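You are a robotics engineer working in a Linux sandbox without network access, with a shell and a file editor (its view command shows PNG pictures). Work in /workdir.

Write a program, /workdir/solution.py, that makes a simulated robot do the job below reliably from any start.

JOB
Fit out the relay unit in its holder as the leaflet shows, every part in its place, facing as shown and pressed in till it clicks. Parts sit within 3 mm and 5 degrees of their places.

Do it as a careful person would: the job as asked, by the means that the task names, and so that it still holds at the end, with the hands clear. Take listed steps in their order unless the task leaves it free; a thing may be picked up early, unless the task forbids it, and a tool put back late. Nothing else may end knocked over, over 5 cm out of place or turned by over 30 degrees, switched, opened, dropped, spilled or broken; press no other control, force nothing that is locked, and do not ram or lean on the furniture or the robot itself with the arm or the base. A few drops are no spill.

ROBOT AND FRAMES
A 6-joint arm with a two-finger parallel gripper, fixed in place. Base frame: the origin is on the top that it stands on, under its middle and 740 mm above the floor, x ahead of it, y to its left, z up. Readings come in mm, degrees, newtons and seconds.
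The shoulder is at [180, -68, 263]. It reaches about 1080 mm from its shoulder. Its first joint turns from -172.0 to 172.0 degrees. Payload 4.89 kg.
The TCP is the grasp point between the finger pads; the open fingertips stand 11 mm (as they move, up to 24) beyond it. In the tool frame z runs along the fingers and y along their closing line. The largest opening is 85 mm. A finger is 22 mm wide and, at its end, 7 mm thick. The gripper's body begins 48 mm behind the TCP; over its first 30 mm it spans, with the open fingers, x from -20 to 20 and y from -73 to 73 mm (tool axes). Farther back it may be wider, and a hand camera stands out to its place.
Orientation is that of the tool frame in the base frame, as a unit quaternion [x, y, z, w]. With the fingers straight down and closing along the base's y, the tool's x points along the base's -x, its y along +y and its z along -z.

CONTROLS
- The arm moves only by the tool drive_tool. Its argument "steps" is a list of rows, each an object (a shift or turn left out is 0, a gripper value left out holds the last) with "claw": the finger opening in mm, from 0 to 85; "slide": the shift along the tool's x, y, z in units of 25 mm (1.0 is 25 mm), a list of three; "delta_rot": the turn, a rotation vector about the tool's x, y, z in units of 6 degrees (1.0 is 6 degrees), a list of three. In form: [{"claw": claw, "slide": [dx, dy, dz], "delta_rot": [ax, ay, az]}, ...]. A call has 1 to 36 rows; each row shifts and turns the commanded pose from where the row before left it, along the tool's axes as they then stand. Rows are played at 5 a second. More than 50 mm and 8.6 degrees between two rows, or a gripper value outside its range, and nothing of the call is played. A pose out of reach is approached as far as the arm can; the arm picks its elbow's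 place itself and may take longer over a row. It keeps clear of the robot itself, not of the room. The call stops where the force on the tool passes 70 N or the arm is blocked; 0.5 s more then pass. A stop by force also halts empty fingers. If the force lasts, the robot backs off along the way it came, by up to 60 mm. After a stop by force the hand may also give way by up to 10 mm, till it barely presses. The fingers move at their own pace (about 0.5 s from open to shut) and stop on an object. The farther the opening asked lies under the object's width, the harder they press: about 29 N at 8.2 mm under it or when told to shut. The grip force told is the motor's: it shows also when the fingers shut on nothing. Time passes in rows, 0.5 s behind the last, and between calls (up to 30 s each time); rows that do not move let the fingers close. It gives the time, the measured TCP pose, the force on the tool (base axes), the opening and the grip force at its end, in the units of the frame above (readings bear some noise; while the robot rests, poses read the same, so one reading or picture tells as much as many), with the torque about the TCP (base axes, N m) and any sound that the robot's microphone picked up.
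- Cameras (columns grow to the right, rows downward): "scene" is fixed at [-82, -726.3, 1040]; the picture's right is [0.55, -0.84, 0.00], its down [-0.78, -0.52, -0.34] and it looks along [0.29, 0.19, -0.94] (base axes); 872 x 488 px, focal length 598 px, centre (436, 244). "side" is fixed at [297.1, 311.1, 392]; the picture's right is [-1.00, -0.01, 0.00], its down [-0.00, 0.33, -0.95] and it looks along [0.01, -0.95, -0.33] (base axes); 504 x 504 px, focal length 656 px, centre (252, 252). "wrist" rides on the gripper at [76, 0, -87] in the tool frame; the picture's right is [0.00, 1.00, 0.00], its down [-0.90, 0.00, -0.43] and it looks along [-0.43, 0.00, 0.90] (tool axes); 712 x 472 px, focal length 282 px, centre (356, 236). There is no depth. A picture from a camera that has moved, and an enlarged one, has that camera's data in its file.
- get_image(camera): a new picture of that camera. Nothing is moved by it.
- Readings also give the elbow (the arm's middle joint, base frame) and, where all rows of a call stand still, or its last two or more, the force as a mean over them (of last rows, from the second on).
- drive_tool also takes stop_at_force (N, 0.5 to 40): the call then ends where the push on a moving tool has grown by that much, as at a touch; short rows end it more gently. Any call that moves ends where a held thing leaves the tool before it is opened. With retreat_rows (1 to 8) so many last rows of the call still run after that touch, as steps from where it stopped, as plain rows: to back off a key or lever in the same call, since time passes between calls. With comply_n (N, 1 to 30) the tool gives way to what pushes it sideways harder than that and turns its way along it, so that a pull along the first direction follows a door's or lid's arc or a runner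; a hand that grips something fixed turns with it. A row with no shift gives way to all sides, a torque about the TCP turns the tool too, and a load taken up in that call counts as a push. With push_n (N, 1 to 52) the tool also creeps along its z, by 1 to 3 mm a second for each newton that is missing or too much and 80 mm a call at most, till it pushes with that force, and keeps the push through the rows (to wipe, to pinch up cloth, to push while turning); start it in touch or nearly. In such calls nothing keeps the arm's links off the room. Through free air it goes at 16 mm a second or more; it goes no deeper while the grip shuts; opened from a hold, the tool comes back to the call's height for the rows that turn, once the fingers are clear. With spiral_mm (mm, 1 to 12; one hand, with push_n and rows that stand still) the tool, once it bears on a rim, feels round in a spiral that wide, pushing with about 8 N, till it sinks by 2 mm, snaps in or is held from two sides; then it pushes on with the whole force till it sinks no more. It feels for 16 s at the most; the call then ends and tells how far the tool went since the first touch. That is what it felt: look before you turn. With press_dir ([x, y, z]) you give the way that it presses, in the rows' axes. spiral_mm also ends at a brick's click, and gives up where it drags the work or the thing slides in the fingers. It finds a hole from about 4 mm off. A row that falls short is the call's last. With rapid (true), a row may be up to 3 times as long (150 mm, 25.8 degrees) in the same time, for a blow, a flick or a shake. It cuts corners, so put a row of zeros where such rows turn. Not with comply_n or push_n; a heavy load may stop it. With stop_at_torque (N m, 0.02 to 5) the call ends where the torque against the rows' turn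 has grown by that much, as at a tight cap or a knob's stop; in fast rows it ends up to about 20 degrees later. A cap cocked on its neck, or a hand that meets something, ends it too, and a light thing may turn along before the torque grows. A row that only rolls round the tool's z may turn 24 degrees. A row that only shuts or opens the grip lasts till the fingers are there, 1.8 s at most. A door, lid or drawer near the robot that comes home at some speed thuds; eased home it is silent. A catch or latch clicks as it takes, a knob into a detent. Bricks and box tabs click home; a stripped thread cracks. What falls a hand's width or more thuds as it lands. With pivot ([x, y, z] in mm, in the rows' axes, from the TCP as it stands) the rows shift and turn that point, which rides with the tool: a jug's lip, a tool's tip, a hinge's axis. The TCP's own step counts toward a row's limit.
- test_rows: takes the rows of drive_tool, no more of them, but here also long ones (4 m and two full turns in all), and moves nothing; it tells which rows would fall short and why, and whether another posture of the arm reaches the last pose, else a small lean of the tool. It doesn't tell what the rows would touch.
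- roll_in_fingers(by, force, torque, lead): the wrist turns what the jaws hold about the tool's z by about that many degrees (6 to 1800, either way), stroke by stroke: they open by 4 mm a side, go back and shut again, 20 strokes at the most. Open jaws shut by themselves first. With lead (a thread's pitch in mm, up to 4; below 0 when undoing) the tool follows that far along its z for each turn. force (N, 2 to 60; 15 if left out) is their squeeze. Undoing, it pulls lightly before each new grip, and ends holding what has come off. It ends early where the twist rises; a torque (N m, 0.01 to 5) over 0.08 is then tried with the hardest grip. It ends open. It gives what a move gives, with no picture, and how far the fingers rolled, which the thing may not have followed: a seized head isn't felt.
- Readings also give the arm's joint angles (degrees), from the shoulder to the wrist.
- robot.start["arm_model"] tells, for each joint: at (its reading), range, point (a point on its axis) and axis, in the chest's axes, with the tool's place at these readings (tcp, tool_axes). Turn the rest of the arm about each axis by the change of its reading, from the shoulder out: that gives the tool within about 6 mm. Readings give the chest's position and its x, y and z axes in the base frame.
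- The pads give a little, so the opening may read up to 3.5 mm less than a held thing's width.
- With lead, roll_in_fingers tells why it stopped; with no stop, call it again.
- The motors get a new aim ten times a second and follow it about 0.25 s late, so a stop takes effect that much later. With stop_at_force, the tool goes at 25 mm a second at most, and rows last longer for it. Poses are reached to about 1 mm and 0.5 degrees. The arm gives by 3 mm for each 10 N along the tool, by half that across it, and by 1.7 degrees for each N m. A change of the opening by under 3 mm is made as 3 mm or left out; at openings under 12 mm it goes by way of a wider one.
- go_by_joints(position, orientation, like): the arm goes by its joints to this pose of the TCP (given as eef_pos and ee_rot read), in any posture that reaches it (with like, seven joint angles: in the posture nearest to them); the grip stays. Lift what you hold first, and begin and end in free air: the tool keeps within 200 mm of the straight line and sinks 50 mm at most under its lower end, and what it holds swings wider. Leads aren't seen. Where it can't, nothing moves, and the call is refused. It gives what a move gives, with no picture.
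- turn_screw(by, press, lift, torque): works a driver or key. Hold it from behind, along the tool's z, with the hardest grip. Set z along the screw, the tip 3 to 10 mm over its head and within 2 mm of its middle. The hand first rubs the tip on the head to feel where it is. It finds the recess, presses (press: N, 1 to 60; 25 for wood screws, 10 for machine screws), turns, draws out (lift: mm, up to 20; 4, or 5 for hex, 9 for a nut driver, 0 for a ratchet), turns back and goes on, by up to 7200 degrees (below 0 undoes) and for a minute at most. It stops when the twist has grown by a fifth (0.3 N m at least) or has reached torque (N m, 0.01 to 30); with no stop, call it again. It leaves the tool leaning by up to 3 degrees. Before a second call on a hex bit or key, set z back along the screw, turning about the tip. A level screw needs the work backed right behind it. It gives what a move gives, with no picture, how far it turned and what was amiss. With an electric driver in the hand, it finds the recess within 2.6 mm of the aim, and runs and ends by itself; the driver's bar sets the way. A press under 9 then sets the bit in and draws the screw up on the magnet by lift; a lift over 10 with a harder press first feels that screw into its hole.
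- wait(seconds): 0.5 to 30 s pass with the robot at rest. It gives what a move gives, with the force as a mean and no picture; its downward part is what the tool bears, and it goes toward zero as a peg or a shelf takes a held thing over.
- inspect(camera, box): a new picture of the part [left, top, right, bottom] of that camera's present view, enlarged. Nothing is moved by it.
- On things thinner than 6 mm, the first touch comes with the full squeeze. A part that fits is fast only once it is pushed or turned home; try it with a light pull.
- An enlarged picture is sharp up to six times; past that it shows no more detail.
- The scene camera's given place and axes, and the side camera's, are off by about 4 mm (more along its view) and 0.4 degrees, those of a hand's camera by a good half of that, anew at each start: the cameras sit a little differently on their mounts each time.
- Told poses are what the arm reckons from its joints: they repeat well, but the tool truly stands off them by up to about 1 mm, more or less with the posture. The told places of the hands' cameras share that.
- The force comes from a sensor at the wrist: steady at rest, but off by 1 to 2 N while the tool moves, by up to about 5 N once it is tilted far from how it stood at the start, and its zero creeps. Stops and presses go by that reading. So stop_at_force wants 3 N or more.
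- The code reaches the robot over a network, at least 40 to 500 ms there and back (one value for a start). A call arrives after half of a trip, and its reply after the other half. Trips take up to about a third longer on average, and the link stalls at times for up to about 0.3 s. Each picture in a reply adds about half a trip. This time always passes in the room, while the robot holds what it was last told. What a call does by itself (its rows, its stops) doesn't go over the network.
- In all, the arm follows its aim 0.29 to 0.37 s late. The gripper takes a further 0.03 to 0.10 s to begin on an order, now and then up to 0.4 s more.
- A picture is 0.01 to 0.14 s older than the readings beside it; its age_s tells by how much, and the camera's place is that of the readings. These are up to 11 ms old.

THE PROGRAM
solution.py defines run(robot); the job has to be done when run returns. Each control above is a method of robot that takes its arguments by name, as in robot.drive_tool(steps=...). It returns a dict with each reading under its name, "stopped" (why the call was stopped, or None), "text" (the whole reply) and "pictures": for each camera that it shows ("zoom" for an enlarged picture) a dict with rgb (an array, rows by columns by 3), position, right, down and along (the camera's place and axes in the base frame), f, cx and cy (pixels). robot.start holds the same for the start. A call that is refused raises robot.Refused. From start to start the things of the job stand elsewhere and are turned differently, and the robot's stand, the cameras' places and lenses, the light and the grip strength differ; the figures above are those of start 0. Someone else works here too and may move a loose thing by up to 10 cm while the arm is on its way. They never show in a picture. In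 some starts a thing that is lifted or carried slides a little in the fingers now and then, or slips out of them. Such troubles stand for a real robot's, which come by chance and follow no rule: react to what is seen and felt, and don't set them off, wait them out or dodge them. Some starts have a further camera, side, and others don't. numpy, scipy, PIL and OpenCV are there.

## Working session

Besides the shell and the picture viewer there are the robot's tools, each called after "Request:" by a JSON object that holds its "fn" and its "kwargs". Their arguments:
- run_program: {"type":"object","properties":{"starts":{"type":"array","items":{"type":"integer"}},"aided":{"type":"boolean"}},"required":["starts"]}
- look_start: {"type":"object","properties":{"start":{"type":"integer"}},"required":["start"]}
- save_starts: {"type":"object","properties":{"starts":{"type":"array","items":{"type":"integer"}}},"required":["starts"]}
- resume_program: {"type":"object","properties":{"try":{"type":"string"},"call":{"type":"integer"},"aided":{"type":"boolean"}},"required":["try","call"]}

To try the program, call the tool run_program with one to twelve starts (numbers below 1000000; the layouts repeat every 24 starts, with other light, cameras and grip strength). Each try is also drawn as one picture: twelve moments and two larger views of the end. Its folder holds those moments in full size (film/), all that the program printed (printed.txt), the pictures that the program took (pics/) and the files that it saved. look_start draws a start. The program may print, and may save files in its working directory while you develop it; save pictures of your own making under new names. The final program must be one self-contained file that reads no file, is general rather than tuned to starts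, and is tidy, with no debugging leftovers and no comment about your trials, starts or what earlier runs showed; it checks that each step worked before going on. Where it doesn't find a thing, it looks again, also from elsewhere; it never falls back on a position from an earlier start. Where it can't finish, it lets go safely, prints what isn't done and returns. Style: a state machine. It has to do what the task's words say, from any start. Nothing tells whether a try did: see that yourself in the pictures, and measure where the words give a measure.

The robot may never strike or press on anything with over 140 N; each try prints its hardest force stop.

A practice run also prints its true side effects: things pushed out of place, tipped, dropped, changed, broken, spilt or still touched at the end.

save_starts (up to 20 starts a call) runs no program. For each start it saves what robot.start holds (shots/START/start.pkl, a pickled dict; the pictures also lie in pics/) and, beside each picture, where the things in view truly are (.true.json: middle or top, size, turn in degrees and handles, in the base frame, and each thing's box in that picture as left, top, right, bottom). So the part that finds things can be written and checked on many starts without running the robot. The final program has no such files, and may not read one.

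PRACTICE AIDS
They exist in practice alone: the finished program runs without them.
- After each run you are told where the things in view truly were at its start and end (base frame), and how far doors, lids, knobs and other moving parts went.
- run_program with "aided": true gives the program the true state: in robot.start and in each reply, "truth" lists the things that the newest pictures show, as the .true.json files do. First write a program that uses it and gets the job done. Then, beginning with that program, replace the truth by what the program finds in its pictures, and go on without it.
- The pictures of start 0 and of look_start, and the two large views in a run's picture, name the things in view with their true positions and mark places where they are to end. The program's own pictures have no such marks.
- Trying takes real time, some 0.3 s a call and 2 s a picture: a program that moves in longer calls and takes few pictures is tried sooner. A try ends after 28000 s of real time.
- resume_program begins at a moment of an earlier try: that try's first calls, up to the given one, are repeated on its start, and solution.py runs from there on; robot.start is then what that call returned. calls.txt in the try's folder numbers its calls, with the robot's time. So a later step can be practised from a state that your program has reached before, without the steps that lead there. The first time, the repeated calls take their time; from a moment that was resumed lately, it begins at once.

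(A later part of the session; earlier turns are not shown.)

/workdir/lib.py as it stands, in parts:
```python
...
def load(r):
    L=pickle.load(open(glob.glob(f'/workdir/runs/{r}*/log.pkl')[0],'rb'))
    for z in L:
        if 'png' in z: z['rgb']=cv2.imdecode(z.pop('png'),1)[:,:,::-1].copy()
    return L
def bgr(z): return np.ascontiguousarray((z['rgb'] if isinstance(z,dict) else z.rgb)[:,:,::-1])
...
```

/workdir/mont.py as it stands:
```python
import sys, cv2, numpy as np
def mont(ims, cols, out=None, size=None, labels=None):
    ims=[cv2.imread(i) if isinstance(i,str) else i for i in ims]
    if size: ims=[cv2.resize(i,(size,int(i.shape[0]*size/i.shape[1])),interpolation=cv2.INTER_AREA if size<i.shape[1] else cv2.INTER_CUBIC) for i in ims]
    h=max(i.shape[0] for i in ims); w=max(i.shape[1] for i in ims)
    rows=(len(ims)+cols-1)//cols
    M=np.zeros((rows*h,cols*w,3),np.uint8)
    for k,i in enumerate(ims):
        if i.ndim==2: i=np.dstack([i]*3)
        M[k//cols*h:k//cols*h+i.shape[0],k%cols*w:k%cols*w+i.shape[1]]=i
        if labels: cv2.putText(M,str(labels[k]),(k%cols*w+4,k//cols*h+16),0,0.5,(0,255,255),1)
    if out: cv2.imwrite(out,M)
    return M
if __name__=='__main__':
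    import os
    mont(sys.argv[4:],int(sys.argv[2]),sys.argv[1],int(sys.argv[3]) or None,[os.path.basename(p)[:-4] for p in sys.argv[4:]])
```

Request:
{"fn": "run_program", "kwargs": {"starts": [25,32,33,34,35,36,37,38,39,40,41,42]}}

```text
start 25: the program ran to its end; ended at 503 s after 288 calls; force stops 0; side effects: none; picture: runs/024_start25/film.png
truly, at the start (base frame, mm): power relay middle [177.0, -361.0, 18.0], turned -66.0 degrees; power relay middle [149.0, -276.0, 18.0], turned -82.0 degrees; power relay middle [243.0, -340.0, 18.0], turned -58.0 degrees; power relay middle [216.0, -254.0, 18.0], turned -77.0 degrees; blade fuse middle [217.0, -845.0, 17.0], turned -90.0 degrees; blade fuse middle [217.0, -895.0, 17.0], turned -90.0 degrees; terminal block middle [275.0, -825.0, 16.0], turned -82.0 degrees; terminal block middle [275.0, -915.0, 16.0], turned -96.0 degrees; supply block middle [330.0, -825.0, 16.0], turned -98.0 degrees; processor module middle [330.0, -910.0, 13.0], turned -85.0 degrees; heat sink middle [382.0, -825.0, 17.0], turned -78.0 degrees; buzzer middle [382.0, -910.0, 14.0], turned -90.0 degrees; relay guard middle [303.0, -274.0, 21.0], turned -70.0 degrees; relay unit middle [273.0, -600.0, 18.0], turned -90.0 degrees; leaflet middle [533.0, -491.0, 133.0], turned -100.0 degrees; relay kit tray middle [234.0, -296.0, 6.0], turned -72.0 degrees
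truly, at the end (base frame, mm): power relay middle [309.0, -521.0, 34.0], turned -91.0 degrees; power relay middle [309.0, -585.0, 34.0], turned -90.0 degrees; power relay middle [309.0, -553.0, 34.0], turned -90.0 degrees; power relay middle [309.0, -617.0, 34.0], turned -90.0 degrees; blade fuse middle [263.0, -635.0, 30.0], turned -90.0 degrees; blade fuse middle [263.0, -599.0, 30.0], turned -90.0 degrees; terminal block middle [226.0, -526.0, 33.0], turned -90.0 degrees; terminal block middle [226.0, -581.0, 33.0], turned -90.0 degrees; supply block middle [226.0, -661.0, 33.0], turned -90.0 degrees; processor module middle [262.0, -537.0, 30.0], turned -90.0 degrees; heat sink middle [309.0, -677.0, 34.0], turned -90.0 degrees; buzzer middle [263.0, -683.0, 30.0], turned -90.0 degrees; relay guard middle [309.0, -569.0, 36.0], turned -90.0 degrees; relay unit middle [273.0, -601.0, 18.0], turned -90.0 degrees; leaflet middle [533.0, -491.0, 133.0], turned -100.0 degrees; relay kit tray middle [234.0, -296.0, 6.0], turned -72.0 degrees

start 32: the program ran to its end; ended at 446 s after 291 calls; force stops 0; side effects: none; picture: runs/024_start32/film.png
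truly, at the start (base frame, mm): power relay middle [184.0, -360.0, 18.0], turned -70.0 degrees; power relay middle [163.0, -272.0, 18.0], turned -86.0 degrees; power relay middle [252.0, -343.0, 18.0], turned -62.0 degrees; power relay middle [231.0, -256.0, 18.0], turned -81.0 degrees; blade fuse middle [145.0, -806.0, 17.0], turned -90.0 degrees; blade fuse middle [145.0, -856.0, 17.0], turned -90.0 degrees; terminal block middle [203.0, -786.0, 16.0], turned -82.0 degrees; terminal block middle [203.0, -876.0, 16.0], turned -96.0 degrees; supply block middle [258.0, -786.0, 16.0], turned -98.0 degrees; processor module middle [258.0, -871.0, 13.0], turned -85.0 degrees; heat sink middle [310.0, -786.0, 17.0], turned -78.0 degrees; buzzer middle [310.0, -871.0, 14.0], turned -90.0 degrees; relay guard middle [316.0, -281.0, 21.0], turned -74.0 degrees; relay kit tray middle [246.0, -298.0, 6.0], turned -76.0 degrees; leaflet middle [564.0, -575.0, 133.0], turned -92.0 degrees; relay unit middle [273.0, -550.0, 18.0], turned -90.0 degrees
truly, at the end (base frame, mm): power relay middle [309.0, -471.0, 34.0], turned -91.0 degrees; power relay middle [309.0, -535.0, 34.0], turned -90.0 degrees; power relay middle [309.0, -503.0, 34.0], turned -90.0 degrees; power relay middle [309.0, -567.0, 34.0], turned -89.0 degrees; blade fuse middle [263.0, -585.0, 30.0], turned -90.0 degrees; blade fuse middle [263.0, -549.0, 30.0], turned -90.0 degrees; terminal block middle [226.0, -476.0, 33.0], turned -90.0 degrees; terminal block middle [226.0, -531.0, 33.0], turned -90.0 degrees; supply block middle [226.0, -611.0, 33.0], turned -91.0 degrees; processor module middle [262.0, -487.0, 30.0], turned -90.0 degrees; heat sink middle [309.0, -627.0, 34.0], turned -90.0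 degrees; buzzer middle [263.0, -633.0, 30.0], turned -90.0 degrees; relay guard middle [309.0, -519.0, 36.0], turned -90.0 degrees; relay unit middle [273.0, -551.0, 18.0], turned -90.0 degrees; leaflet middle [564.0, -575.0, 133.0], turned -92.0 degrees; relay kit tray middle [246.0, -298.0, 6.0], turned -76.0 degrees

start 33: the program ran to its end; ended at 480 s after 290 calls; force stops 0; side effects: none; picture: runs/024_start33/film.png
truly, at the start (base frame, mm): power relay middle [169.0, -335.0, 18.0], turned -74.0 degrees; power relay middle [153.0, -246.0, 18.0], turned -90.0 degrees; power relay middle [238.0, -322.0, 18.0], turned -66.0 degrees; power relay middle [221.0, -234.0, 18.0], turned -85.0 degrees; blade fuse middle [220.0, -815.0, 17.0], turned -108.0 degrees; blade fuse middle [205.0, -862.0, 17.0], turned -108.0 degrees; terminal block middle [282.0, -814.0, 16.0], turned -100.0 degrees; terminal block middle [253.0, -899.0, 16.0], turned -114.0 degrees; supply block middle [334.0, -831.0, 16.0], turned -116.0 degrees; processor module middle [307.0, -912.0, 13.0], turned -103.0 degrees; heat sink middle [383.0, -847.0, 17.0], turned -96.0 degrees; buzzer middle [357.0, -928.0, 14.0], turned -108.0 degrees; relay guard middle [305.0, -264.0, 21.0], turned -78.0 degrees; relay kit tray middle [235.0, -277.0, 6.0], turned -80.0 degrees; relay unit middle [273.0, -550.0, 18.0], turned -90.0 degrees; leaflet middle [564.0, -454.0, 133.0], turned -90.0 degrees
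truly, at the end (base frame, mm): power relay middle [309.0, -471.0, 34.0], turned -90.0 degrees; power relay middle [309.0, -535.0, 34.0], turned -90.0 degrees; power relay middle [309.0, -503.0, 34.0], turned -91.0 degrees; power relay middle [309.0, -567.0, 34.0], turned -91.0 degrees; blade fuse middle [263.0, -585.0, 30.0], turned -90.0 degrees; blade fuse middle [263.0, -549.0, 30.0], turned -90.0 degrees; terminal block middle [226.0, -476.0, 33.0], turned -90.0 degrees; terminal block middle [226.0, -531.0, 33.0], turned -90.0 degrees; supply block middle [226.0, -611.0, 33.0], turned -90.0 degrees; processor module middle [262.0, -487.0, 29.0], turned -90.0 degrees; heat sink middle [309.0, -627.0, 34.0], turned -90.0 degrees; buzzer middle [263.0, -633.0, 30.0], turned -107.0 degrees; relay guard middle [309.0, -519.0, 36.0], turned -90.0 degrees; relay unit middle [273.0, -551.0, 18.0], turned -90.0 degrees; leaflet middle [564.0, -454.0, 133.0], turned -90.0 degrees; relay kit tray middle [235.0, -277.0, 6.0], turned -80.0 degrees

start 34: the program ran to its end; ended at 475 s after 302 calls; force stops 0; side effects: none; picture: runs/024_start34/film.png
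truly, at the start (base frame, mm): power relay middle [200.0, -347.0, 18.0], turned -68.0 degrees; power relay middle [175.0, -260.0, 18.0], turned -84.0 degrees; power relay middle [267.0, -328.0, 18.0], turned -60.0 degrees; power relay middle [243.0, -241.0, 18.0], turned -79.0 degrees; blade fuse middle [166.0, -795.0, 17.0], turned -118.0 degrees; blade fuse middle [142.0, -839.0, 17.0], turned -118.0 degrees; terminal block middle [226.0, -804.0, 16.0], turned -110.0 degrees; terminal block middle [184.0, -884.0, 16.0], turned -124.0 degrees; supply block middle [275.0, -830.0, 16.0], turned -126.0 degrees; processor module middle [235.0, -905.0, 13.0], turned -113.0 degrees; heat sink middle [321.0, -854.0, 17.0], turned -106.0 degrees; buzzer middle [281.0, -929.0, 14.0], turned -118.0 degrees; relay guard middle [329.0, -263.0, 21.0], turned -72.0 degrees; fuse stand middle [154.0, -817.0, 9.0], turned -118.0 degrees
truly, at the end (base frame, mm): power relay middle [310.0, -470.0, 34.0], turned -90.0 degrees; power relay middle [310.0, -535.0, 34.0], turned -90.0 degrees; power relay middle [310.0, -502.0, 34.0], turned -90.0 degrees; power relay middle [310.0, -566.0, 34.0], turned -90.0 degrees; blade fuse middle [264.0, -584.0, 30.0], turned -90.0 degrees; blade fuse middle [264.0, -548.0, 30.0], turned -90.0 degrees; terminal block middle [227.0, -475.0, 33.0], turned -90.0 degrees; terminal block middle [227.0, -530.0, 33.0], turned -90.0 degrees; supply block middle [227.0, -610.0, 33.0], turned -90.0 degrees; processor module middle [263.0, -486.0, 29.0], turned -90.0 degrees; heat sink middle [310.0, -626.0, 34.0], turned -90.0 degrees; buzzer middle [264.0, -632.0, 30.0], turned -117.0 degrees; relay guard middle [310.0, -518.0, 36.0], turned -90.0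 degrees; relay unit middle [274.0, -550.0, 18.0], turned -90.0 degrees; leaflet middle [560.0, -643.0, 133.0], turned -84.0 degrees; relay kit tray middle [260.0, -283.0, 6.0], turned -74.0 degrees

start 35: the program ran to its end; ended at 503 s after 293 calls; force stops 0; side effects: none; picture: runs/024_start35/film.png
truly, at the start (base frame, mm): power relay middle [194.0, -375.0, 18.0], turned -95.0 degrees; power relay middle [211.0, -287.0, 18.0], turned -111.0 degrees; power relay middle [263.0, -389.0, 18.0], turned -87.0 degrees; power relay middle [280.0, -300.0, 18.0], turned -106.0 degrees; blade fuse middle [224.0, -843.0, 17.0], turned -96.0 degrees; blade fuse middle [219.0, -893.0, 17.0], turned -96.0 degrees; terminal block middle [284.0, -829.0, 16.0], turned -88.0 degrees; terminal block middle [275.0, -919.0, 16.0], turned -102.0 degrees; supply block middle [339.0, -835.0, 16.0], turned -104.0 degrees; processor module middle [330.0, -919.0, 13.0], turned -91.0 degrees; heat sink middle [390.0, -840.0, 17.0], turned -84.0 degrees; buzzer middle [382.0, -924.0, 14.0], turned -96.0 degrees; relay guard middle [347.0, -359.0, 21.0], turned -99.0 degrees; relay unit middle [273.0, -600.0, 18.0], turned -90.0 degrees; relay kit tray middle [276.0, -345.0, 6.0], turned -101.0 degrees
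truly, at the end (base frame, mm): power relay middle [310.0, -520.0, 34.0], turned -91.0 degrees; power relay middle [310.0, -584.0, 34.0], turned -90.0 degrees; power relay middle [310.0, -552.0, 34.0], turned -90.0 degrees; power relay middle [310.0, -616.0, 34.0], turned -90.0 degrees; blade fuse middle [264.0, -634.0, 30.0], turned -90.0 degrees; blade fuse middle [264.0, -598.0, 30.0], turned -90.0 degrees; terminal block middle [227.0, -525.0, 33.0], turned -89.0 degrees; terminal block middle [227.0, -580.0, 33.0], turned -90.0 degrees; supply block middle [227.0, -660.0, 33.0], turned -89.0 degrees; processor module middle [263.0, -536.0, 29.0], turned -89.0 degrees; heat sink middle [310.0, -676.0, 34.0], turned -90.0 degrees; buzzer middle [264.0, -682.0, 30.0], turned -97.0 degrees; relay guard middle [310.0, -568.0, 36.0], turned -90.0 degrees; relay unit middle [274.0, -600.0, 18.0], turned -90.0 degrees; relay kit tray middle [276.0, -345.0, 6.0], turned -101.0 degrees; leaflet middle [581.0, -655.0, 133.0], turned -91.0 degrees

start 36: the program ran to its end; ended at 480 s after 296 calls; force stops 0; side effects: none; picture: runs/024_start36/film.png
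truly, at the start (base frame, mm): power relay middle [321.0, 182.0, 18.0], turned 18.0 degrees; power relay middle [233.0, 163.0, 18.0], turned 2.0 degrees; power relay middle [306.0, 250.0, 18.0], turned 26.0 degrees; power relay middle [218.0, 231.0, 18.0], turned 7.0 degrees; blade fuse middle [853.0, 156.0, 17.0], turned 12.0 degrees; blade fuse middle [902.0, 166.0, 17.0], turned 12.0 degrees; terminal block middle [822.0, 208.0, 16.0], turned 20.0 degrees; terminal block middle [910.0, 227.0, 16.0], turned 6.0 degrees; supply block middle [811.0, 262.0, 16.0], turned 4.0 degrees; processor module middle [894.0, 280.0, 13.0], turned 17.0 degrees; heat sink middle [800.0, 313.0, 17.0], turned 24.0 degrees; buzzer middle [883.0, 331.0, 14.0], turned 12.0 degrees; relay guard middle [246.0, 316.0, 21.0], turned 14.0 degrees; relay unit middle [550.0, 273.0, 18.0], turned 0.0 degrees; fuse stand middle [878.0, 161.0, 9.0], turned 12.0 degrees
truly, at the end (base frame, mm): power relay middle [471.0, 309.0, 35.0], turned 0.0 degrees; power relay middle [535.0, 309.0, 34.0], turned 0.0 degrees; power relay middle [503.0, 309.0, 34.0], turned 0.0 degrees; power relay middle [567.0, 309.0, 34.0], turned 0.0 degrees; blade fuse middle [584.0, 263.0, 30.0], turned 0.0 degrees; blade fuse middle [548.0, 263.0, 30.0], turned -1.0 degrees; terminal block middle [475.0, 226.0, 33.0], turned 0.0 degrees; terminal block middle [530.0, 226.0, 33.0], turned 1.0 degrees; supply block middle [610.0, 226.0, 33.0], turned 0.0 degrees; processor module middle [486.0, 262.0, 29.0], turned 0.0 degrees; heat sink middle [627.0, 309.0, 34.0], turned 0.0 degrees; buzzer middle [632.0, 263.0, 30.0], turned 12.0 degrees; relay guard middle [519.0, 309.0, 36.0], turned 0.0 degrees; relay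 unit middle [550.0, 273.0, 18.0], turned 0.0 degrees; leaflet middle [606.0, 544.0, 133.0], turned -4.0 degrees; relay kit tray middle [261.0, 246.0, 6.0], turned 12.0 degrees

start 37: the program ran to its end; ended at 555 s after 319 calls; force stops 0; side effects: none; picture: runs/024_start37/film.png
truly, at the start (base frame, mm): power relay middle [154.0, -340.0, 18.0], turned -89.0 degrees; power relay middle [162.0, -250.0, 18.0], turned -105.0 degrees; power relay middle [224.0, -346.0, 18.0], turned -81.0 degrees; power relay middle [232.0, -257.0, 18.0], turned -100.0 degrees; blade fuse middle [158.0, -813.0, 17.0], turned -118.0 degrees; blade fuse middle [134.0, -857.0, 17.0], turned -118.0 degrees; terminal block middle [218.0, -823.0, 16.0], turned -110.0 degrees; terminal block middle [176.0, -902.0, 16.0], turned -124.0 degrees; supply block middle [267.0, -849.0, 16.0], turned -126.0 degrees; processor module middle [227.0, -924.0, 13.0], turned -113.0 degrees; heat sink middle [313.0, -873.0, 17.0], turned -106.0 degrees; buzzer middle [272.0, -948.0, 14.0], turned -118.0 degrees; relay guard middle [305.0, -308.0, 21.0], turned -93.0 degrees; relay unit middle [273.0, -600.0, 18.0], turned -90.0 degrees; relay kit tray middle [233.0, -302.0, 6.0], turned -95.0 degrees
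truly, at the end (base frame, mm): power relay middle [309.0, -519.0, 34.0], turned -90.0 degrees; power relay middle [309.0, -583.0, 34.0], turned -90.0 degrees; power relay middle [309.0, -551.0, 34.0], turned -90.0 degrees; power relay middle [309.0, -615.0, 34.0], turned -90.0 degrees; blade fuse middle [263.0, -633.0, 30.0], turned -90.0 degrees; blade fuse middle [263.0, -597.0, 30.0], turned -90.0 degrees; terminal block middle [226.0, -524.0, 33.0], turned -90.0 degrees; terminal block middle [226.0, -579.0, 33.0], turned -89.0 degrees; supply block middle [226.0, -659.0, 33.0], turned -90.0 degrees; processor module middle [262.0, -535.0, 29.0], turned -90.0 degrees; heat sink middle [309.0, -675.0, 34.0], turned -90.0 degrees; buzzer middle [263.0, -681.0, 30.0], turned -118.0 degrees; relay guard middle [309.0, -567.0, 36.0], turned -90.0 degrees; relay unit middle [273.0, -599.0, 18.0], turned -90.0 degrees; leaflet middle [531.0, -530.0, 133.0], turned -91.0 degrees; relay kit tray middle [233.0, -302.0, 6.0], turned -95.0 degrees
Trouble in CARRY: stopped in row 5: the held thing left the tool; the commanded pose is now the measured one

start 38: the program ran to its end; ended at 503 s after 288 calls; force stops 0; side effects: none; picture: runs/024_start38/film.png
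truly, at the start (base frame, mm): power relay middle [219.0, -356.0, 18.0], turned -61.0 degrees; power relay middle [185.0, -272.0, 18.0], turned -77.0 degrees; power relay middle [284.0, -329.0, 18.0], turned -53.0 degrees; power relay middle [249.0, -246.0, 18.0], turned -72.0 degrees; blade fuse middle [117.0, -871.0, 17.0], turned -100.0 degrees; blade fuse middle [108.0, -920.0, 17.0], turned -100.0 degrees; terminal block middle [178.0, -862.0, 16.0], turned -92.0 degrees; terminal block middle [162.0, -950.0, 16.0], turned -106.0 degrees; supply block middle [232.0, -872.0, 16.0], turned -108.0 degrees; processor module middle [217.0, -955.0, 13.0], turned -95.0 degrees; heat sink middle [283.0, -881.0, 17.0], turned -88.0 degrees; buzzer middle [268.0, -964.0, 14.0], turned -100.0 degrees; relay guard middle [338.0, -258.0, 21.0], turned -65.0 degrees; fuse stand middle [112.0, -896.0, 9.0], turned -100.0 degrees
truly, at the end (base frame, mm): power relay middle [310.0, -520.0, 34.0], turned -90.0 degrees; power relay middle [310.0, -584.0, 34.0], turned -90.0 degrees; power relay middle [310.0, -552.0, 34.0], turned -90.0 degrees; power relay middle [310.0, -616.0, 34.0], turned -90.0 degrees; blade fuse middle [264.0, -635.0, 30.0], turned -89.0 degrees; blade fuse middle [264.0, -599.0, 30.0], turned -91.0 degrees; terminal block middle [227.0, -526.0, 33.0], turned -89.0 degrees; terminal block middle [227.0, -581.0, 33.0], turned -89.0 degrees; supply block middle [227.0, -661.0, 33.0], turned -90.0 degrees; processor module middle [263.0, -536.0, 29.0], turned -90.0 degrees; heat sink middle [310.0, -676.0, 34.0], turned -90.0 degrees; buzzer middle [264.0, -682.0, 30.0], turned -99.0 degrees; relay guard middle [310.0, -568.0, 36.0], turned -90.0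 degrees; relay unit middle [274.0, -600.0, 18.0], turned -90.0 degrees; leaflet middle [513.0, -674.0, 133.0], turned -80.0 degrees; relay kit tray middle [271.0, -285.0, 6.0], turned -67.0 degrees

start 39: the program ran to its end; ended at 484 s after 289 calls; force stops 0; side effects: none; picture: runs/024_start39/film.png
truly, at the start (base frame, mm): power relay middle [200.0, -329.0, 18.0], turned -84.0 degrees; power relay middle [199.0, -239.0, 18.0], turned -100.0 degrees; power relay middle [270.0, -328.0, 18.0], turned -76.0 degrees; power relay middle [269.0, -238.0, 18.0], turned -95.0 degrees; blade fuse middle [193.0, -780.0, 17.0], turned -100.0 degrees; blade fuse middle [185.0, -829.0, 17.0], turned -100.0 degrees; terminal block middle [254.0, -770.0, 16.0], turned -92.0 degrees; terminal block middle [239.0, -859.0, 16.0], turned -106.0 degrees; supply block middle [308.0, -779.0, 16.0], turned -108.0 degrees; processor module middle [294.0, -863.0, 13.0], turned -95.0 degrees; heat sink middle [359.0, -788.0, 17.0], turned -88.0 degrees; buzzer middle [345.0, -872.0, 14.0], turned -100.0 degrees; relay guard middle [346.0, -283.0, 21.0], turned -88.0 degrees; relay unit middle [273.0, -550.0, 18.0], turned -90.0 degrees; relay kit tray middle [274.0, -283.0, 6.0], turned -90.0 degrees; leaflet middle [569.0, -653.0, 133.0], turned -91.0 degrees
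truly, at the end (base frame, mm): power relay middle [310.0, -470.0, 34.0], turned -91.0 degrees; power relay middle [310.0, -534.0, 34.0], turned -90.0 degrees; power relay middle [310.0, -502.0, 34.0], turned -90.0 degrees; power relay middle [310.0, -566.0, 34.0], turned -90.0 degrees; blade fuse middle [264.0, -584.0, 30.0], turned -90.0 degrees; blade fuse middle [264.0, -548.0, 30.0], turned -90.0 degrees; terminal block middle [227.0, -475.0, 33.0], turned -89.0 degrees; terminal block middle [227.0, -530.0, 33.0], turned -89.0 degrees; supply block middle [227.0, -610.0, 33.0], turned -90.0 degrees; processor module middle [263.0, -486.0, 29.0], turned -90.0 degrees; heat sink middle [310.0, -626.0, 34.0], turned -90.0 degrees; buzzer middle [264.0, -632.0, 30.0], turned -101.0 degrees; relay guard middle [310.0, -518.0, 36.0], turned -90.0 degrees; relay unit middle [274.0, -550.0, 18.0], turned -90.0 degrees; relay kit tray middle [274.0, -283.0, 6.0], turned -90.0 degrees; leaflet middle [569.0, -653.0, 133.0], turned -91.0 degrees

start 40: the program ran to its end; ended at 221 s after 164 calls; force stops 22, the hardest at 89 N; side effects: none; picture: runs/024_start40/film.png
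truly, at the start (base frame, mm): power relay middle [170.0, -331.0, 18.0], turned -80.0 degrees; power relay middle [163.0, -241.0, 18.0], turned -96.0 degrees; power relay middle [240.0, -326.0, 18.0], turned -72.0 degrees; power relay middle [233.0, -236.0, 18.0], turned -91.0 degrees; blade fuse middle [210.0, -842.0, 17.0], turned -78.0 degrees; blade fuse middle [221.0, -891.0, 17.0], turned -78.0 degrees; terminal block middle [263.0, -810.0, 16.0], turned -70.0 degrees; terminal block middle [282.0, -898.0, 16.0], turned -84.0 degrees; supply block middle [317.0, -798.0, 16.0], turned -86.0 degrees; processor module middle [335.0, -881.0, 13.0], turned -73.0 degrees; heat sink middle [367.0, -787.0, 17.0], turned -66.0 degrees; buzzer middle [386.0, -870.0, 14.0], turned -78.0 degrees; relay guard middle [313.0, -276.0, 21.0], turned -84.0 degrees; leaflet middle [557.0, -479.0, 133.0], turned -83.0 degrees; relay unit middle [273.0, -550.0, 18.0], turned -90.0 degrees; relay kit tray middle [241.0, -281.0, 6.0], turned -86.0 degrees
truly, at the end (base frame, mm): power relay middle [170.0, -331.0, 18.0], turned -80.0 degrees; power relay middle [163.0, -241.0, 18.0], turned -96.0 degrees; power relay middle [240.0, -326.0, 18.0], turned -72.0 degrees; power relay middle [233.0, -236.0, 18.0], turned -91.0 degrees; blade fuse middle [210.0, -842.0, 17.0], turned -78.0 degrees; blade fuse middle [221.0, -891.0, 17.0], turned -78.0 degrees; terminal block middle [263.0, -810.0, 16.0], turned -70.0 degrees; terminal block middle [282.0, -898.0, 16.0], turned -84.0 degrees; supply block middle [317.0, -798.0, 16.0], turned -86.0 degrees; processor module middle [335.0, -881.0, 13.0], turned -73.0 degrees; heat sink middle [367.0, -787.0, 17.0], turned -66.0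 degrees; buzzer middle [386.0, -870.0, 14.0], turned -78.0 degrees; relay guard middle [313.0, -276.0, 21.0], turned -84.0 degrees; leaflet middle [557.0, -479.0, 133.0], turned -83.0 degrees
pose is now the measured one
Trouble in FIND_UNIT: stopped in row 3: the force on the tool passed its limit at 80 N (the readings are from after the stop); the commanded pose is now the measured one
Trouble in FIND_UNIT: stopped in row 3: the force on the tool passed its limit at 70 N (the readings are from after the stop); the commanded pose is now the measured one
Trouble in FIND_UNIT: stopped in row 3: the force on the tool passed its limit at 88 N (the readings are from after the stop); the commanded pose is now the measured one
Trouble in FIND_UNIT: stopped in row 3: the force on the tool passed its limit at 89 N (the readings are from after the stop); the commanded pose is now the measured one
Trouble in FIND_UNIT: stopped in row 3: the force on the tool passed its limit at 82 N (the readings are from after the stop); the commanded pose is now the measured one
Trouble in FIND_UNIT: stopped in row 3: the force on the tool passed its limit at 78 N (the readings are from after the stop); the commanded pose is now the measured one
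Trouble in FIND_UNIT: stopped in row 3: the force on the tool passed its limit at 79 N (the readings are from after the stop); the commanded pose is now the measured one
Trouble in FIND_UNIT: stopped in row 3: the force on the tool passed its limit at 70 N (the readings are from after the stop); the commanded pose is now the measured one
Trouble in FIND_UNIT: stopped in row 3: the force on the tool passed its limit at 81 N (the readings are from after the stop); the commanded pose is now the measured one
Trouble in FIND_UNIT: stopped in row 3: the force on the tool passed its limit at 81 N (the readings are from after the stop); the commanded pose is now the measured one
Trouble in FIND_UNIT: stopped in row 3: the force on the tool passed its limit at 72 N (the readings are from after the stop); the commanded pose is now the measured one
Trouble in FIND_UNIT: stopped in row 3: the force on the tool passed its limit at 80 N (the readings are from after the stop); the commanded pose is now the measured one
Trouble in FIND_UNIT: stopped in row 3: the force on the tool passed its limit at 79 N (the readings are from after the stop); the commanded pose is now the measured one
Not done: orange relay at K1, blue relay at K2, blue relay at K3, orange relay at K4, processor module at U1, yellow fuse at F1, red fuse at F2, buzzer at B1, heat sink at U2, terminal block at X1, terminal block at X2, supply block at X3, relay guard at rails

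start 41: the program ran to its end; ended at 509 s after 299 calls; force stops 0; side effects: none; picture: runs/024_start41/film.png
truly, at the start (base frame, mm): power relay middle [210.0, -339.0, 18.0], turned -79.0 degrees; power relay middle [202.0, -250.0, 18.0], turned -95.0 degrees; power relay middle [279.0, -334.0, 18.0], turned -71.0 degrees; power relay middle [272.0, -244.0, 18.0], turned -90.0 degrees; blade fuse middle [176.0, -842.0, 17.0], turned -97.0 degrees; blade fuse middle [170.0, -891.0, 17.0], turned -97.0 degrees; terminal block middle [236.0, -829.0, 16.0], turned -89.0 degrees; terminal block middle [226.0, -918.0, 16.0], turned -103.0 degrees; supply block middle [291.0, -835.0, 16.0], turned -105.0 degrees; processor module middle [281.0, -920.0, 13.0], turned -92.0 degrees; heat sink middle [343.0, -842.0, 17.0], turned -85.0 degrees; buzzer middle [332.0, -926.0, 14.0], turned -97.0 degrees; relay guard middle [352.0, -283.0, 21.0], turned -83.0 degrees; relay unit middle [273.0, -600.0, 18.0], turned -90.0 degrees; leaflet middle [540.0, -562.0, 133.0], turned -89.0 degrees; fuse stand middle [173.0, -866.0, 9.0], turned -97.0 degrees
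truly, at the end (base frame, mm): power relay middle [309.0, -520.0, 34.0], turned -90.0 degrees; power relay middle [309.0, -584.0, 34.0], turned -90.0 degrees; power relay middle [309.0, -552.0, 34.0], turned -90.0 degrees; power relay middle [309.0, -616.0, 34.0], turned -90.0 degrees; blade fuse middle [263.0, -634.0, 30.0], turned -90.0 degrees; blade fuse middle [263.0, -598.0, 30.0], turned -90.0 degrees; terminal block middle [226.0, -525.0, 33.0], turned -90.0 degrees; terminal block middle [226.0, -580.0, 33.0], turned -90.0 degrees; supply block middle [226.0, -660.0, 33.0], turned -90.0 degrees; processor module middle [262.0, -536.0, 29.0], turned -90.0 degrees; heat sink middle [309.0, -676.0, 34.0], turned -90.0 degrees; buzzer middle [263.0, -682.0, 30.0], turned -97.0 degrees; relay guard middle [309.0, -568.0, 36.0], turned -90.0 degrees; relay unit middle [273.0, -600.0, 18.0], turned -90.0 degrees; leaflet middle [540.0, -562.0, 133.0], turned -89.0 degrees; relay kit tray middle [281.0, -288.0, 6.0], turned -85.0 degrees

start 42: the program ran to its end; ended at 517 s after 291 calls; force stops 0; side effects: none; picture: runs/024_start42/film.png
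truly, at the start (base frame, mm): power relay middle [177.0, -329.0, 18.0], turned -84.0 degrees; power relay middle [177.0, -239.0, 18.0], turned -100.0 degrees; power relay middle [247.0, -329.0, 18.0], turned -76.0 degrees; power relay middle [247.0, -239.0, 18.0], turned -95.0 degrees; blade fuse middle [111.0, -767.0, 17.0], turned -122.0 degrees; blade fuse middle [85.0, -809.0, 17.0], turned -122.0 degrees; terminal block middle [171.0, -781.0, 16.0], turned -114.0 degrees; terminal block middle [123.0, -857.0, 16.0], turned -128.0 degrees; supply block middle [218.0, -810.0, 16.0], turned -130.0 degrees; processor module middle [172.0, -882.0, 13.0], turned -117.0 degrees; heat sink middle [262.0, -838.0, 17.0], turned -110.0 degrees; buzzer middle [216.0, -910.0, 14.0], turned -122.0 degrees; relay guard middle [324.0, -284.0, 21.0], turned -88.0 degrees; relay kit tray middle [252.0, -284.0, 6.0], turned -90.0 degrees; leaflet middle [553.0, -431.0, 133.0], turned -88.0 degrees; relay unit middle [273.0, -550.0, 18.0], turned -90.0 degrees
truly, at the end (base frame, mm): power relay middle [309.0, -470.0, 34.0], turned -90.0 degrees; power relay middle [309.0, -534.0, 34.0], turned -90.0 degrees; power relay middle [309.0, -502.0, 34.0], turned -90.0 degrees; power relay middle [309.0, -566.0, 34.0], turned -90.0 degrees; blade fuse middle [263.0, -584.0, 30.0], turned -90.0 degrees; blade fuse middle [263.0, -548.0, 30.0], turned -90.0 degrees; terminal block middle [226.0, -475.0, 33.0], turned -91.0 degrees; terminal block middle [226.0, -530.0, 33.0], turned -90.0 degrees; supply block middle [226.0, -610.0, 33.0], turned -90.0 degrees; processor module middle [262.0, -486.0, 29.0], turned -90.0 degrees; heat sink middle [309.0, -626.0, 34.0], turned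 -90.0 degrees; buzzer middle [263.0, -632.0, 30.0], turned -123.0 degrees; relay guard middle [309.0, -518.0, 36.0], turned -90.0 degrees; relay unit middle [273.0, -550.0, 18.0], turned -90.0 degrees; leaflet middle [553.0, -431.0, 133.0], turned -88.0 degrees; relay kit tray middle [252.0, -284.0, 6.0], turned -90.0 degrees
```

```bash
cd /workdir && head -50 runs/024_start40/trace.txt | cut -c1-200
```

```text
>> FIND_UNIT K1
    [1] pic 0 scene f594 (1.9s)
    [2] pic 1 wrist f282 (1.6s)
    [3] test_rows 2  tNone pNone FNone opNone/None every row is in reach (1.8s)
    [4] drive_tool 3  t4.7 p[404.8, -563.3, 345.9] F[0.4, 0.6, 0.5] op12.1/0.1  (1.2s)
    [5] pic 2 wrist f282 (1.4s)
Trouble in FIND_UNIT: the relay unit isn't there
>> FIND_UNIT K1
    [6] pic 3 scene f594 (1.7s)
    [7] pic 4 wrist f282 (1.6s)
    [8] test_rows 2  tNone pNone FNone opNone/None every row is in reach (3.2s)
    [9] drive_tool 3  t10.8 p[350.0, -501.0, 353.7] F[0.3, 0.0, 0.2] op12.1/0.0  (1.7s)
    [10] pic 5 wrist f282 (2.2s)
board 0.5221846699714661 trays (0.4605365991592407, 0.43341150879859924)
Trouble in FIND_UNIT: a tray doesn't show
>> FIND_UNIT K1
    [11] pic 6 scene f594 (2.6s)
    [12] pic 7 wrist f282 (2.1s)
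    [13] test_rows 2  tNone pNone FNone opNone/None every row is in reach (2.5s)
    [14] drive_tool 3  t16.8 p[287.9, -493.2, 351.7] F[0.5, -0.4, -0.5] op12.1/0.1  (1.1s)
    [15] pic 8 wrist f282 (1.8s)
board 0.5047797560691833 trays (0.47507092356681824, 0.447593629360199)
Trouble in FIND_UNIT: a tray doesn't show
>> FIND_UNIT K1
    [16] pic 9 scene f594 (2.4s)
    [17] pic 10 wrist f282 (1.8s)
    [18] test_rows 3  tNone pNone FNone opNone/None every row is in reach (3.7s)
    [19] drive_tool 5  t23.7 p[410.2, -506.2, 345.8] F[-0.3, 0.4, 0.0] op12.1/0.0  (1.4s)
    [20] pic 11 wrist f282 (2.2s)
Trouble in FIND_UNIT: the relay unit isn't there
>> FIND_UNIT K1
    [21] pic 12 scene f594 (2.5s)
    [22] pic 13 wrist f282 (2.1s)
    [23] test_rows 3  tNone pNone FNone opNone/None every row is in reach (2.4s)
    [24] drive_tool 5  t30.2 p[348.9, -619.3, 354.0] F[0.0, 0.5, -0.3] op12.1/0.0  (1.7s)
    [25] pic 14 wrist f282 (1.9s)
board 0.5145180225372314 trays (0.5327754020690918, 0.4994811415672302)
Trouble in FIND_UNIT: a tray doesn't show
>> FIND_UNIT K1
    [26] pic 15 scene f594 (2.1s)
    [27] pic 16 wrist f282 (1.5s)
    [28] test_rows 2  tNone pNone FNone opNone/None every row is in reach (2.2s)
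    [29] drive_tool 3  t36.1 p[282.1, -649.7, 351.6] F[0.2, 0.0, -0.4] op12.1/0.0  (1.1s)
    [30] pic 17 wrist f282 (1.5s)
Trouble in FIND_UNIT: the relay unit isn't there
>> FIND_UNIT K1
    [31] pic 18 scene f594 (2.1s)
    [32] pic 19 wrist f282 (1.2s)
    [33] test_rows 4  tNone pNone FNone opNone/None every row is in reach (2.8s)
    [34] drive_tool 12  t43.4 p[338.6, -729.4, 345.3] F[0.2, 0.2, 0.3] op12.1/0.1  (3.3s)
```

View /workdir/runs/024_start40/film.png

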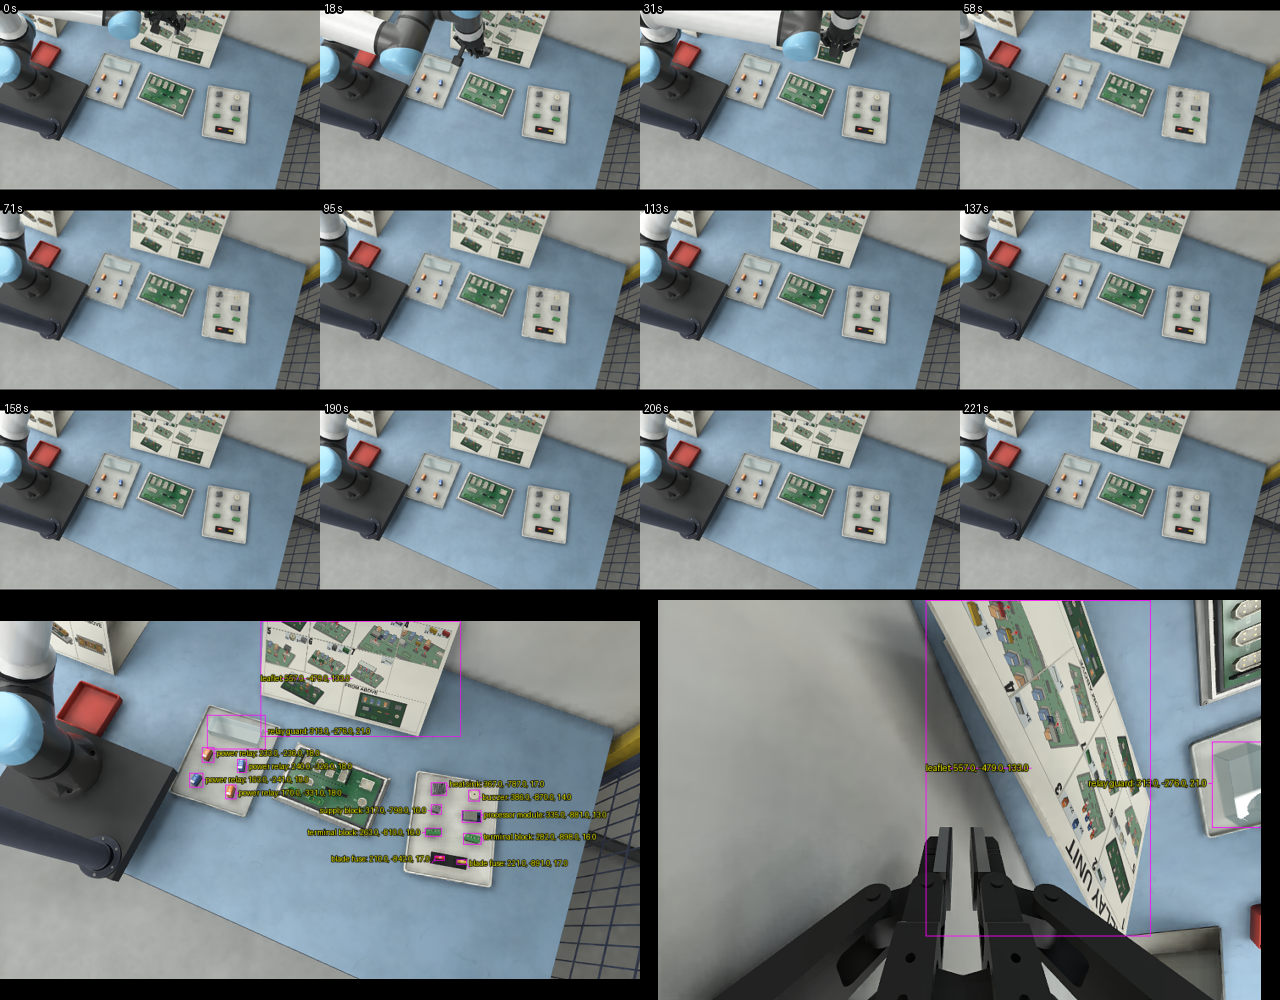

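```bash
cd /workdir && python3 - <<'E'
from lib import *
L=load('024_start40'); M=load('024_start41')
mont([bgr(L[0]),bgr(L[2]),bgr(M[0]),bgr(M[2])],2,'v/a.png',800)
E
grep -h '^board.*trays' runs/02[34]*/trace.txt | awk '{printf "%.2f %.2f %.2f | ", $2, substr($4,2), $5}' | cut -c1-100; for d in runs/02[34]*; do grep -m1 '^board.*trays' $d/trace.txt | awk -v d=$d '{printf "%s %.2f %.2f %.2f | ", substr(d,15), $2, substr($4,2), $5}'; done
```

```text
0.78 0.88 0.81 | 0.85 0.85 0.69 | 0.85 0.89 0.63 | 0.83 0.88 0.61 | 0.83 0.86 0.68 | 0.85 0.89 0.63 
24 0.78 0.88 0.81 | 25 0.85 0.85 0.69 | 26 0.79 0.85 0.78 | 27 0.78 0.74 0.68 | 28 0.75 0.66 0.60 | 29 0.77 0.87 0.79 | 30 0.83 0.87 0.78 | 31 0.81 0.82 0.81 | 25 0.83 0.85 0.68 | 32 0.71 0.88 0.78 | 33 0.82 0.87 0.67 | 34 0.79 0.78 0.75 | 35 0.80 0.87 0.86 | 36 0.70 0.79 0.73 | 37 0.69 0.72 0.67 | 38 0.75 0.76 0.58 | 39 0.73 0.77 0.71 | 40 0.52 0.46 0.43 | 41 0.78 0.78 0.70 | 42 0.79 0.82 0.57 | 
```

View /workdir/v/a.png

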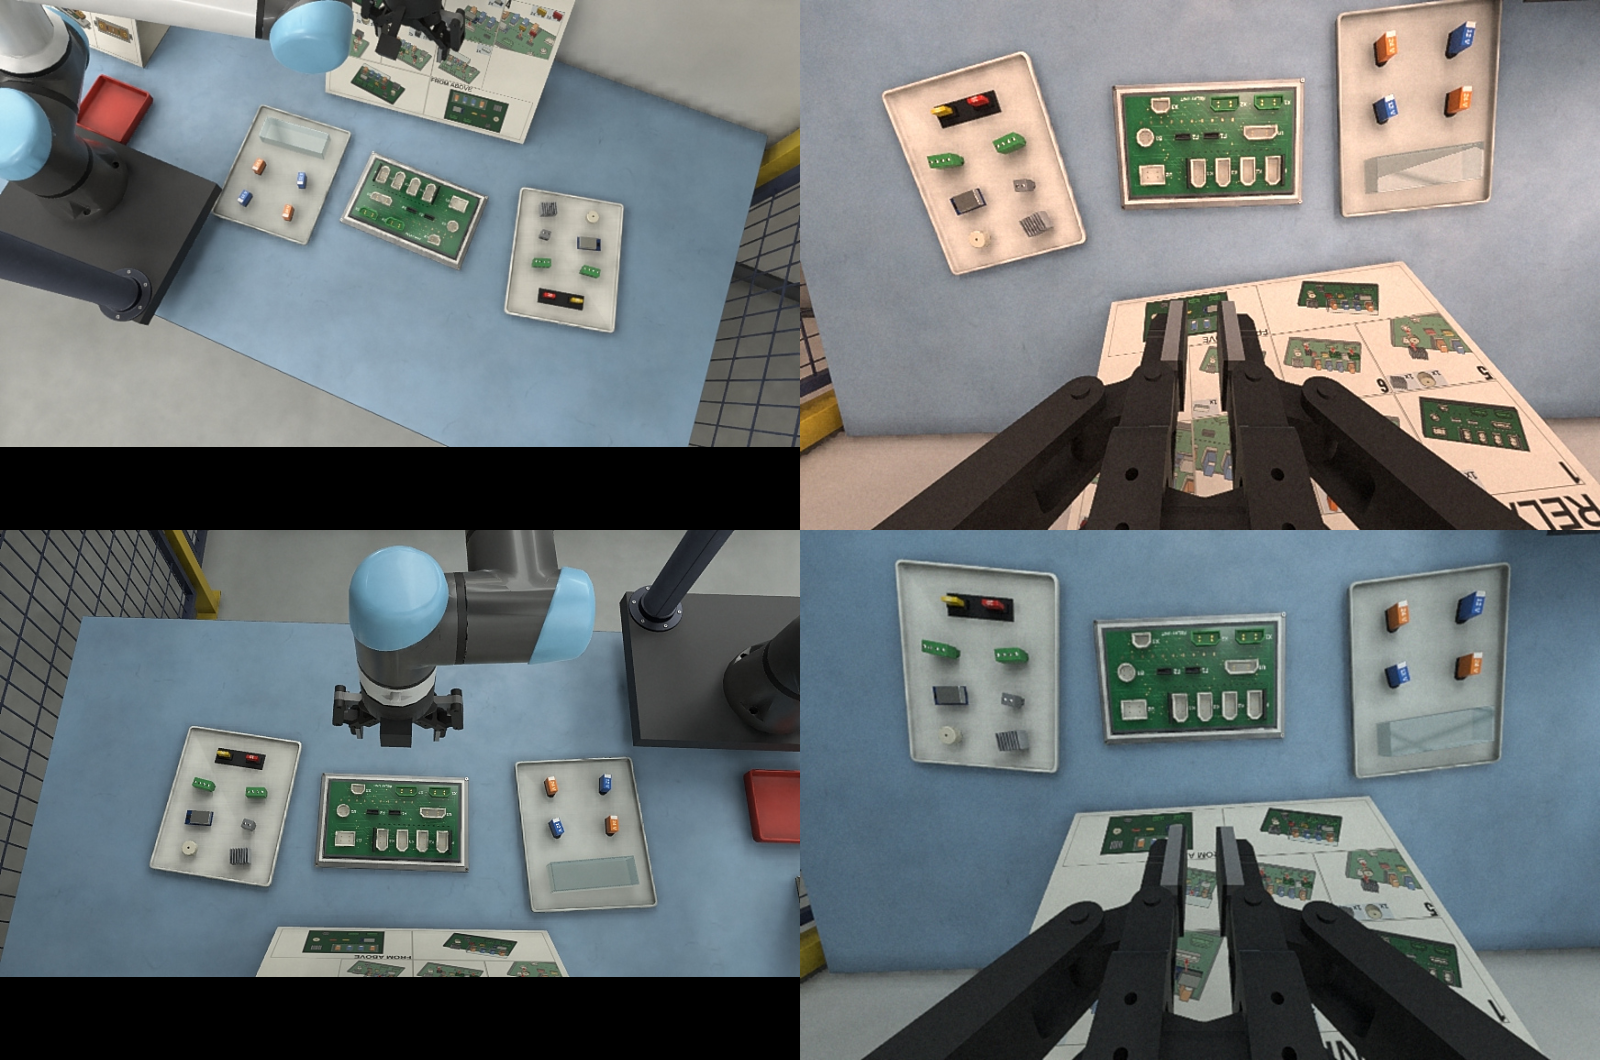

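Request:
{"fn": "save_starts", "kwargs": {"starts": [40,25,100,101,102,103,104,105,106,107,108,109,110,111,112,113,114,115,116,117]}}

```text
shots/40: start.pkl, pics/000_scene.true.json, pics/000_wrist.true.json, pics/000_side.true.json
shots/25: start.pkl, pics/000_scene.true.json, pics/000_wrist.true.json, pics/000_side.true.json
shots/100: start.pkl, pics/000_scene.true.json, pics/000_wrist.true.json, pics/000_side.true.json
shots/101: start.pkl, pics/000_scene.true.json, pics/000_wrist.true.json, pics/000_side.true.json
shots/102: start.pkl, pics/000_scene.true.json, pics/000_wrist.true.json, pics/000_side.true.json
shots/103: start.pkl, pics/000_scene.true.json, pics/000_wrist.true.json, pics/000_side.true.json
shots/104: start.pkl, pics/000_scene.true.json, pics/000_wrist.true.json, pics/000_side.true.json
shots/105: start.pkl, pics/000_scene.true.json, pics/000_wrist.true.json, pics/000_side.true.json
shots/106: start.pkl, pics/000_scene.true.json, pics/000_wrist.true.json, pics/000_side.true.json
shots/107: start.pkl, pics/000_scene.true.json, pics/000_wrist.true.json, pics/000_side.true.json
shots/108: start.pkl, pics/000_scene.true.json, pics/000_wrist.true.json, pics/000_side.true.json
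shots/109: start.pkl, pics/000_scene.true.json, pics/000_wrist.true.json, pics/000_side.true.json
shots/110: start.pkl, pics/000_scene.true.json, pics/000_wrist.true.json, pics/000_side.true.json
shots/111: start.pkl, pics/000_scene.true.json, pics/000_wrist.true.json, pics/000_side.true.json
shots/112: start.pkl, pics/000_scene.true.json, pics/000_wrist.true.json, pics/000_side.true.json
shots/113: start.pkl, pics/000_scene.true.json, pics/000_wrist.true.json, pics/000_side.true.json
shots/114: start.pkl, pics/000_scene.true.json, pics/000_wrist.true.json, pics/000_side.true.json
shots/115: start.pkl, pics/000_scene.true.json, pics/000_wrist.true.json, pics/000_side.true.json
shots/116: start.pkl, pics/000_scene.true.json, pics/000_wrist.true.json, pics/000_side.true.json
shots/117: start.pkl, pics/000_scene.true.json, pics/000_wrist.true.json, pics/000_side.true.json
```

Request:
{"fn": "save_starts", "kwargs": {"starts": [118,119,120,121,122,123,124,125,126,127,128,129,130,131,132,133,134,135,136,137]}}

```text
shots/118: start.pkl, pics/000_scene.true.json, pics/000_wrist.true.json, pics/000_side.true.json
shots/119: start.pkl, pics/000_scene.true.json, pics/000_wrist.true.json, pics/000_side.true.json
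shots/120: start.pkl, pics/000_scene.true.json, pics/000_wrist.true.json, pics/000_side.true.json
shots/121: start.pkl, pics/000_scene.true.json, pics/000_wrist.true.json, pics/000_side.true.json
shots/122: start.pkl, pics/000_scene.true.json, pics/000_wrist.true.json, pics/000_side.true.json
shots/123: start.pkl, pics/000_scene.true.json, pics/000_wrist.true.json, pics/000_side.true.json
shots/124: start.pkl, pics/000_scene.true.json, pics/000_wrist.true.json, pics/000_side.true.json
shots/125: start.pkl, pics/000_scene.true.json, pics/000_wrist.true.json, pics/000_side.true.json
shots/126: start.pkl, pics/000_scene.true.json, pics/000_wrist.true.json, pics/000_side.true.json
shots/127: start.pkl, pics/000_scene.true.json, pics/000_wrist.true.json, pics/000_side.true.json
shots/128: start.pkl, pics/000_scene.true.json, pics/000_wrist.true.json, pics/000_side.true.json
shots/129: start.pkl, pics/000_scene.true.json, pics/000_wrist.true.json, pics/000_side.true.json
shots/130: start.pkl, pics/000_scene.true.json, pics/000_wrist.true.json, pics/000_side.true.json
shots/131: start.pkl, pics/000_scene.true.json, pics/000_wrist.true.json, pics/000_side.true.json
shots/132: start.pkl, pics/000_scene.true.json, pics/000_wrist.true.json, pics/000_side.true.json
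shots/133: start.pkl, pics/000_scene.true.json, pics/000_wrist.true.json, pics/000_side.true.json
shots/134: start.pkl, pics/000_scene.true.json, pics/000_wrist.true.json, pics/000_side.true.json
shots/135: start.pkl, pics/000_scene.true.json, pics/000_wrist.true.json, pics/000_side.true.json
shots/136: start.pkl, pics/000_scene.true.json, pics/000_wrist.true.json, pics/000_side.true.json
shots/137: start.pkl, pics/000_scene.true.json, pics/000_wrist.true.json, pics/000_side.true.json
```

Request:
{"fn": "save_starts", "kwargs": {"starts": [138,139,140,141,142,143,144,145,146,147,148,149,150,151,152,153,154,155,156,157]}}

```text
shots/138: start.pkl, pics/000_scene.true.json, pics/000_wrist.true.json, pics/000_side.true.json
shots/139: start.pkl, pics/000_scene.true.json, pics/000_wrist.true.json, pics/000_side.true.json
shots/140: start.pkl, pics/000_scene.true.json, pics/000_wrist.true.json, pics/000_side.true.json
shots/141: start.pkl, pics/000_scene.true.json, pics/000_wrist.true.json, pics/000_side.true.json
shots/142: start.pkl, pics/000_scene.true.json, pics/000_wrist.true.json, pics/000_side.true.json
shots/143: start.pkl, pics/000_scene.true.json, pics/000_wrist.true.json, pics/000_side.true.json
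shots/144: start.pkl, pics/000_scene.true.json, pics/000_wrist.true.json, pics/000_side.true.json
shots/145: start.pkl, pics/000_scene.true.json, pics/000_wrist.true.json, pics/000_side.true.json
shots/146: start.pkl, pics/000_scene.true.json, pics/000_wrist.true.json, pics/000_side.true.json
shots/147: start.pkl, pics/000_scene.true.json, pics/000_wrist.true.json, pics/000_side.true.json
shots/148: start.pkl, pics/000_scene.true.json, pics/000_wrist.true.json, pics/000_side.true.json
shots/149: start.pkl, pics/000_scene.true.json, pics/000_wrist.true.json, pics/000_side.true.json
shots/150: start.pkl, pics/000_scene.true.json, pics/000_wrist.true.json, pics/000_side.true.json
shots/151: start.pkl, pics/000_scene.true.json, pics/000_wrist.true.json, pics/000_side.true.json
shots/152: start.pkl, pics/000_scene.true.json, pics/000_wrist.true.json, pics/000_side.true.json
shots/153: start.pkl, pics/000_scene.true.json, pics/000_wrist.true.json, pics/000_side.true.json
shots/154: start.pkl, pics/000_scene.true.json, pics/000_wrist.true.json, pics/000_side.true.json
shots/155: start.pkl, pics/000_scene.true.json, pics/000_wrist.true.json, pics/000_side.true.json
shots/156: start.pkl, pics/000_scene.true.json, pics/000_wrist.true.json, pics/000_side.true.json
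shots/157: start.pkl, pics/000_scene.true.json, pics/000_wrist.true.json, pics/000_side.true.json
```

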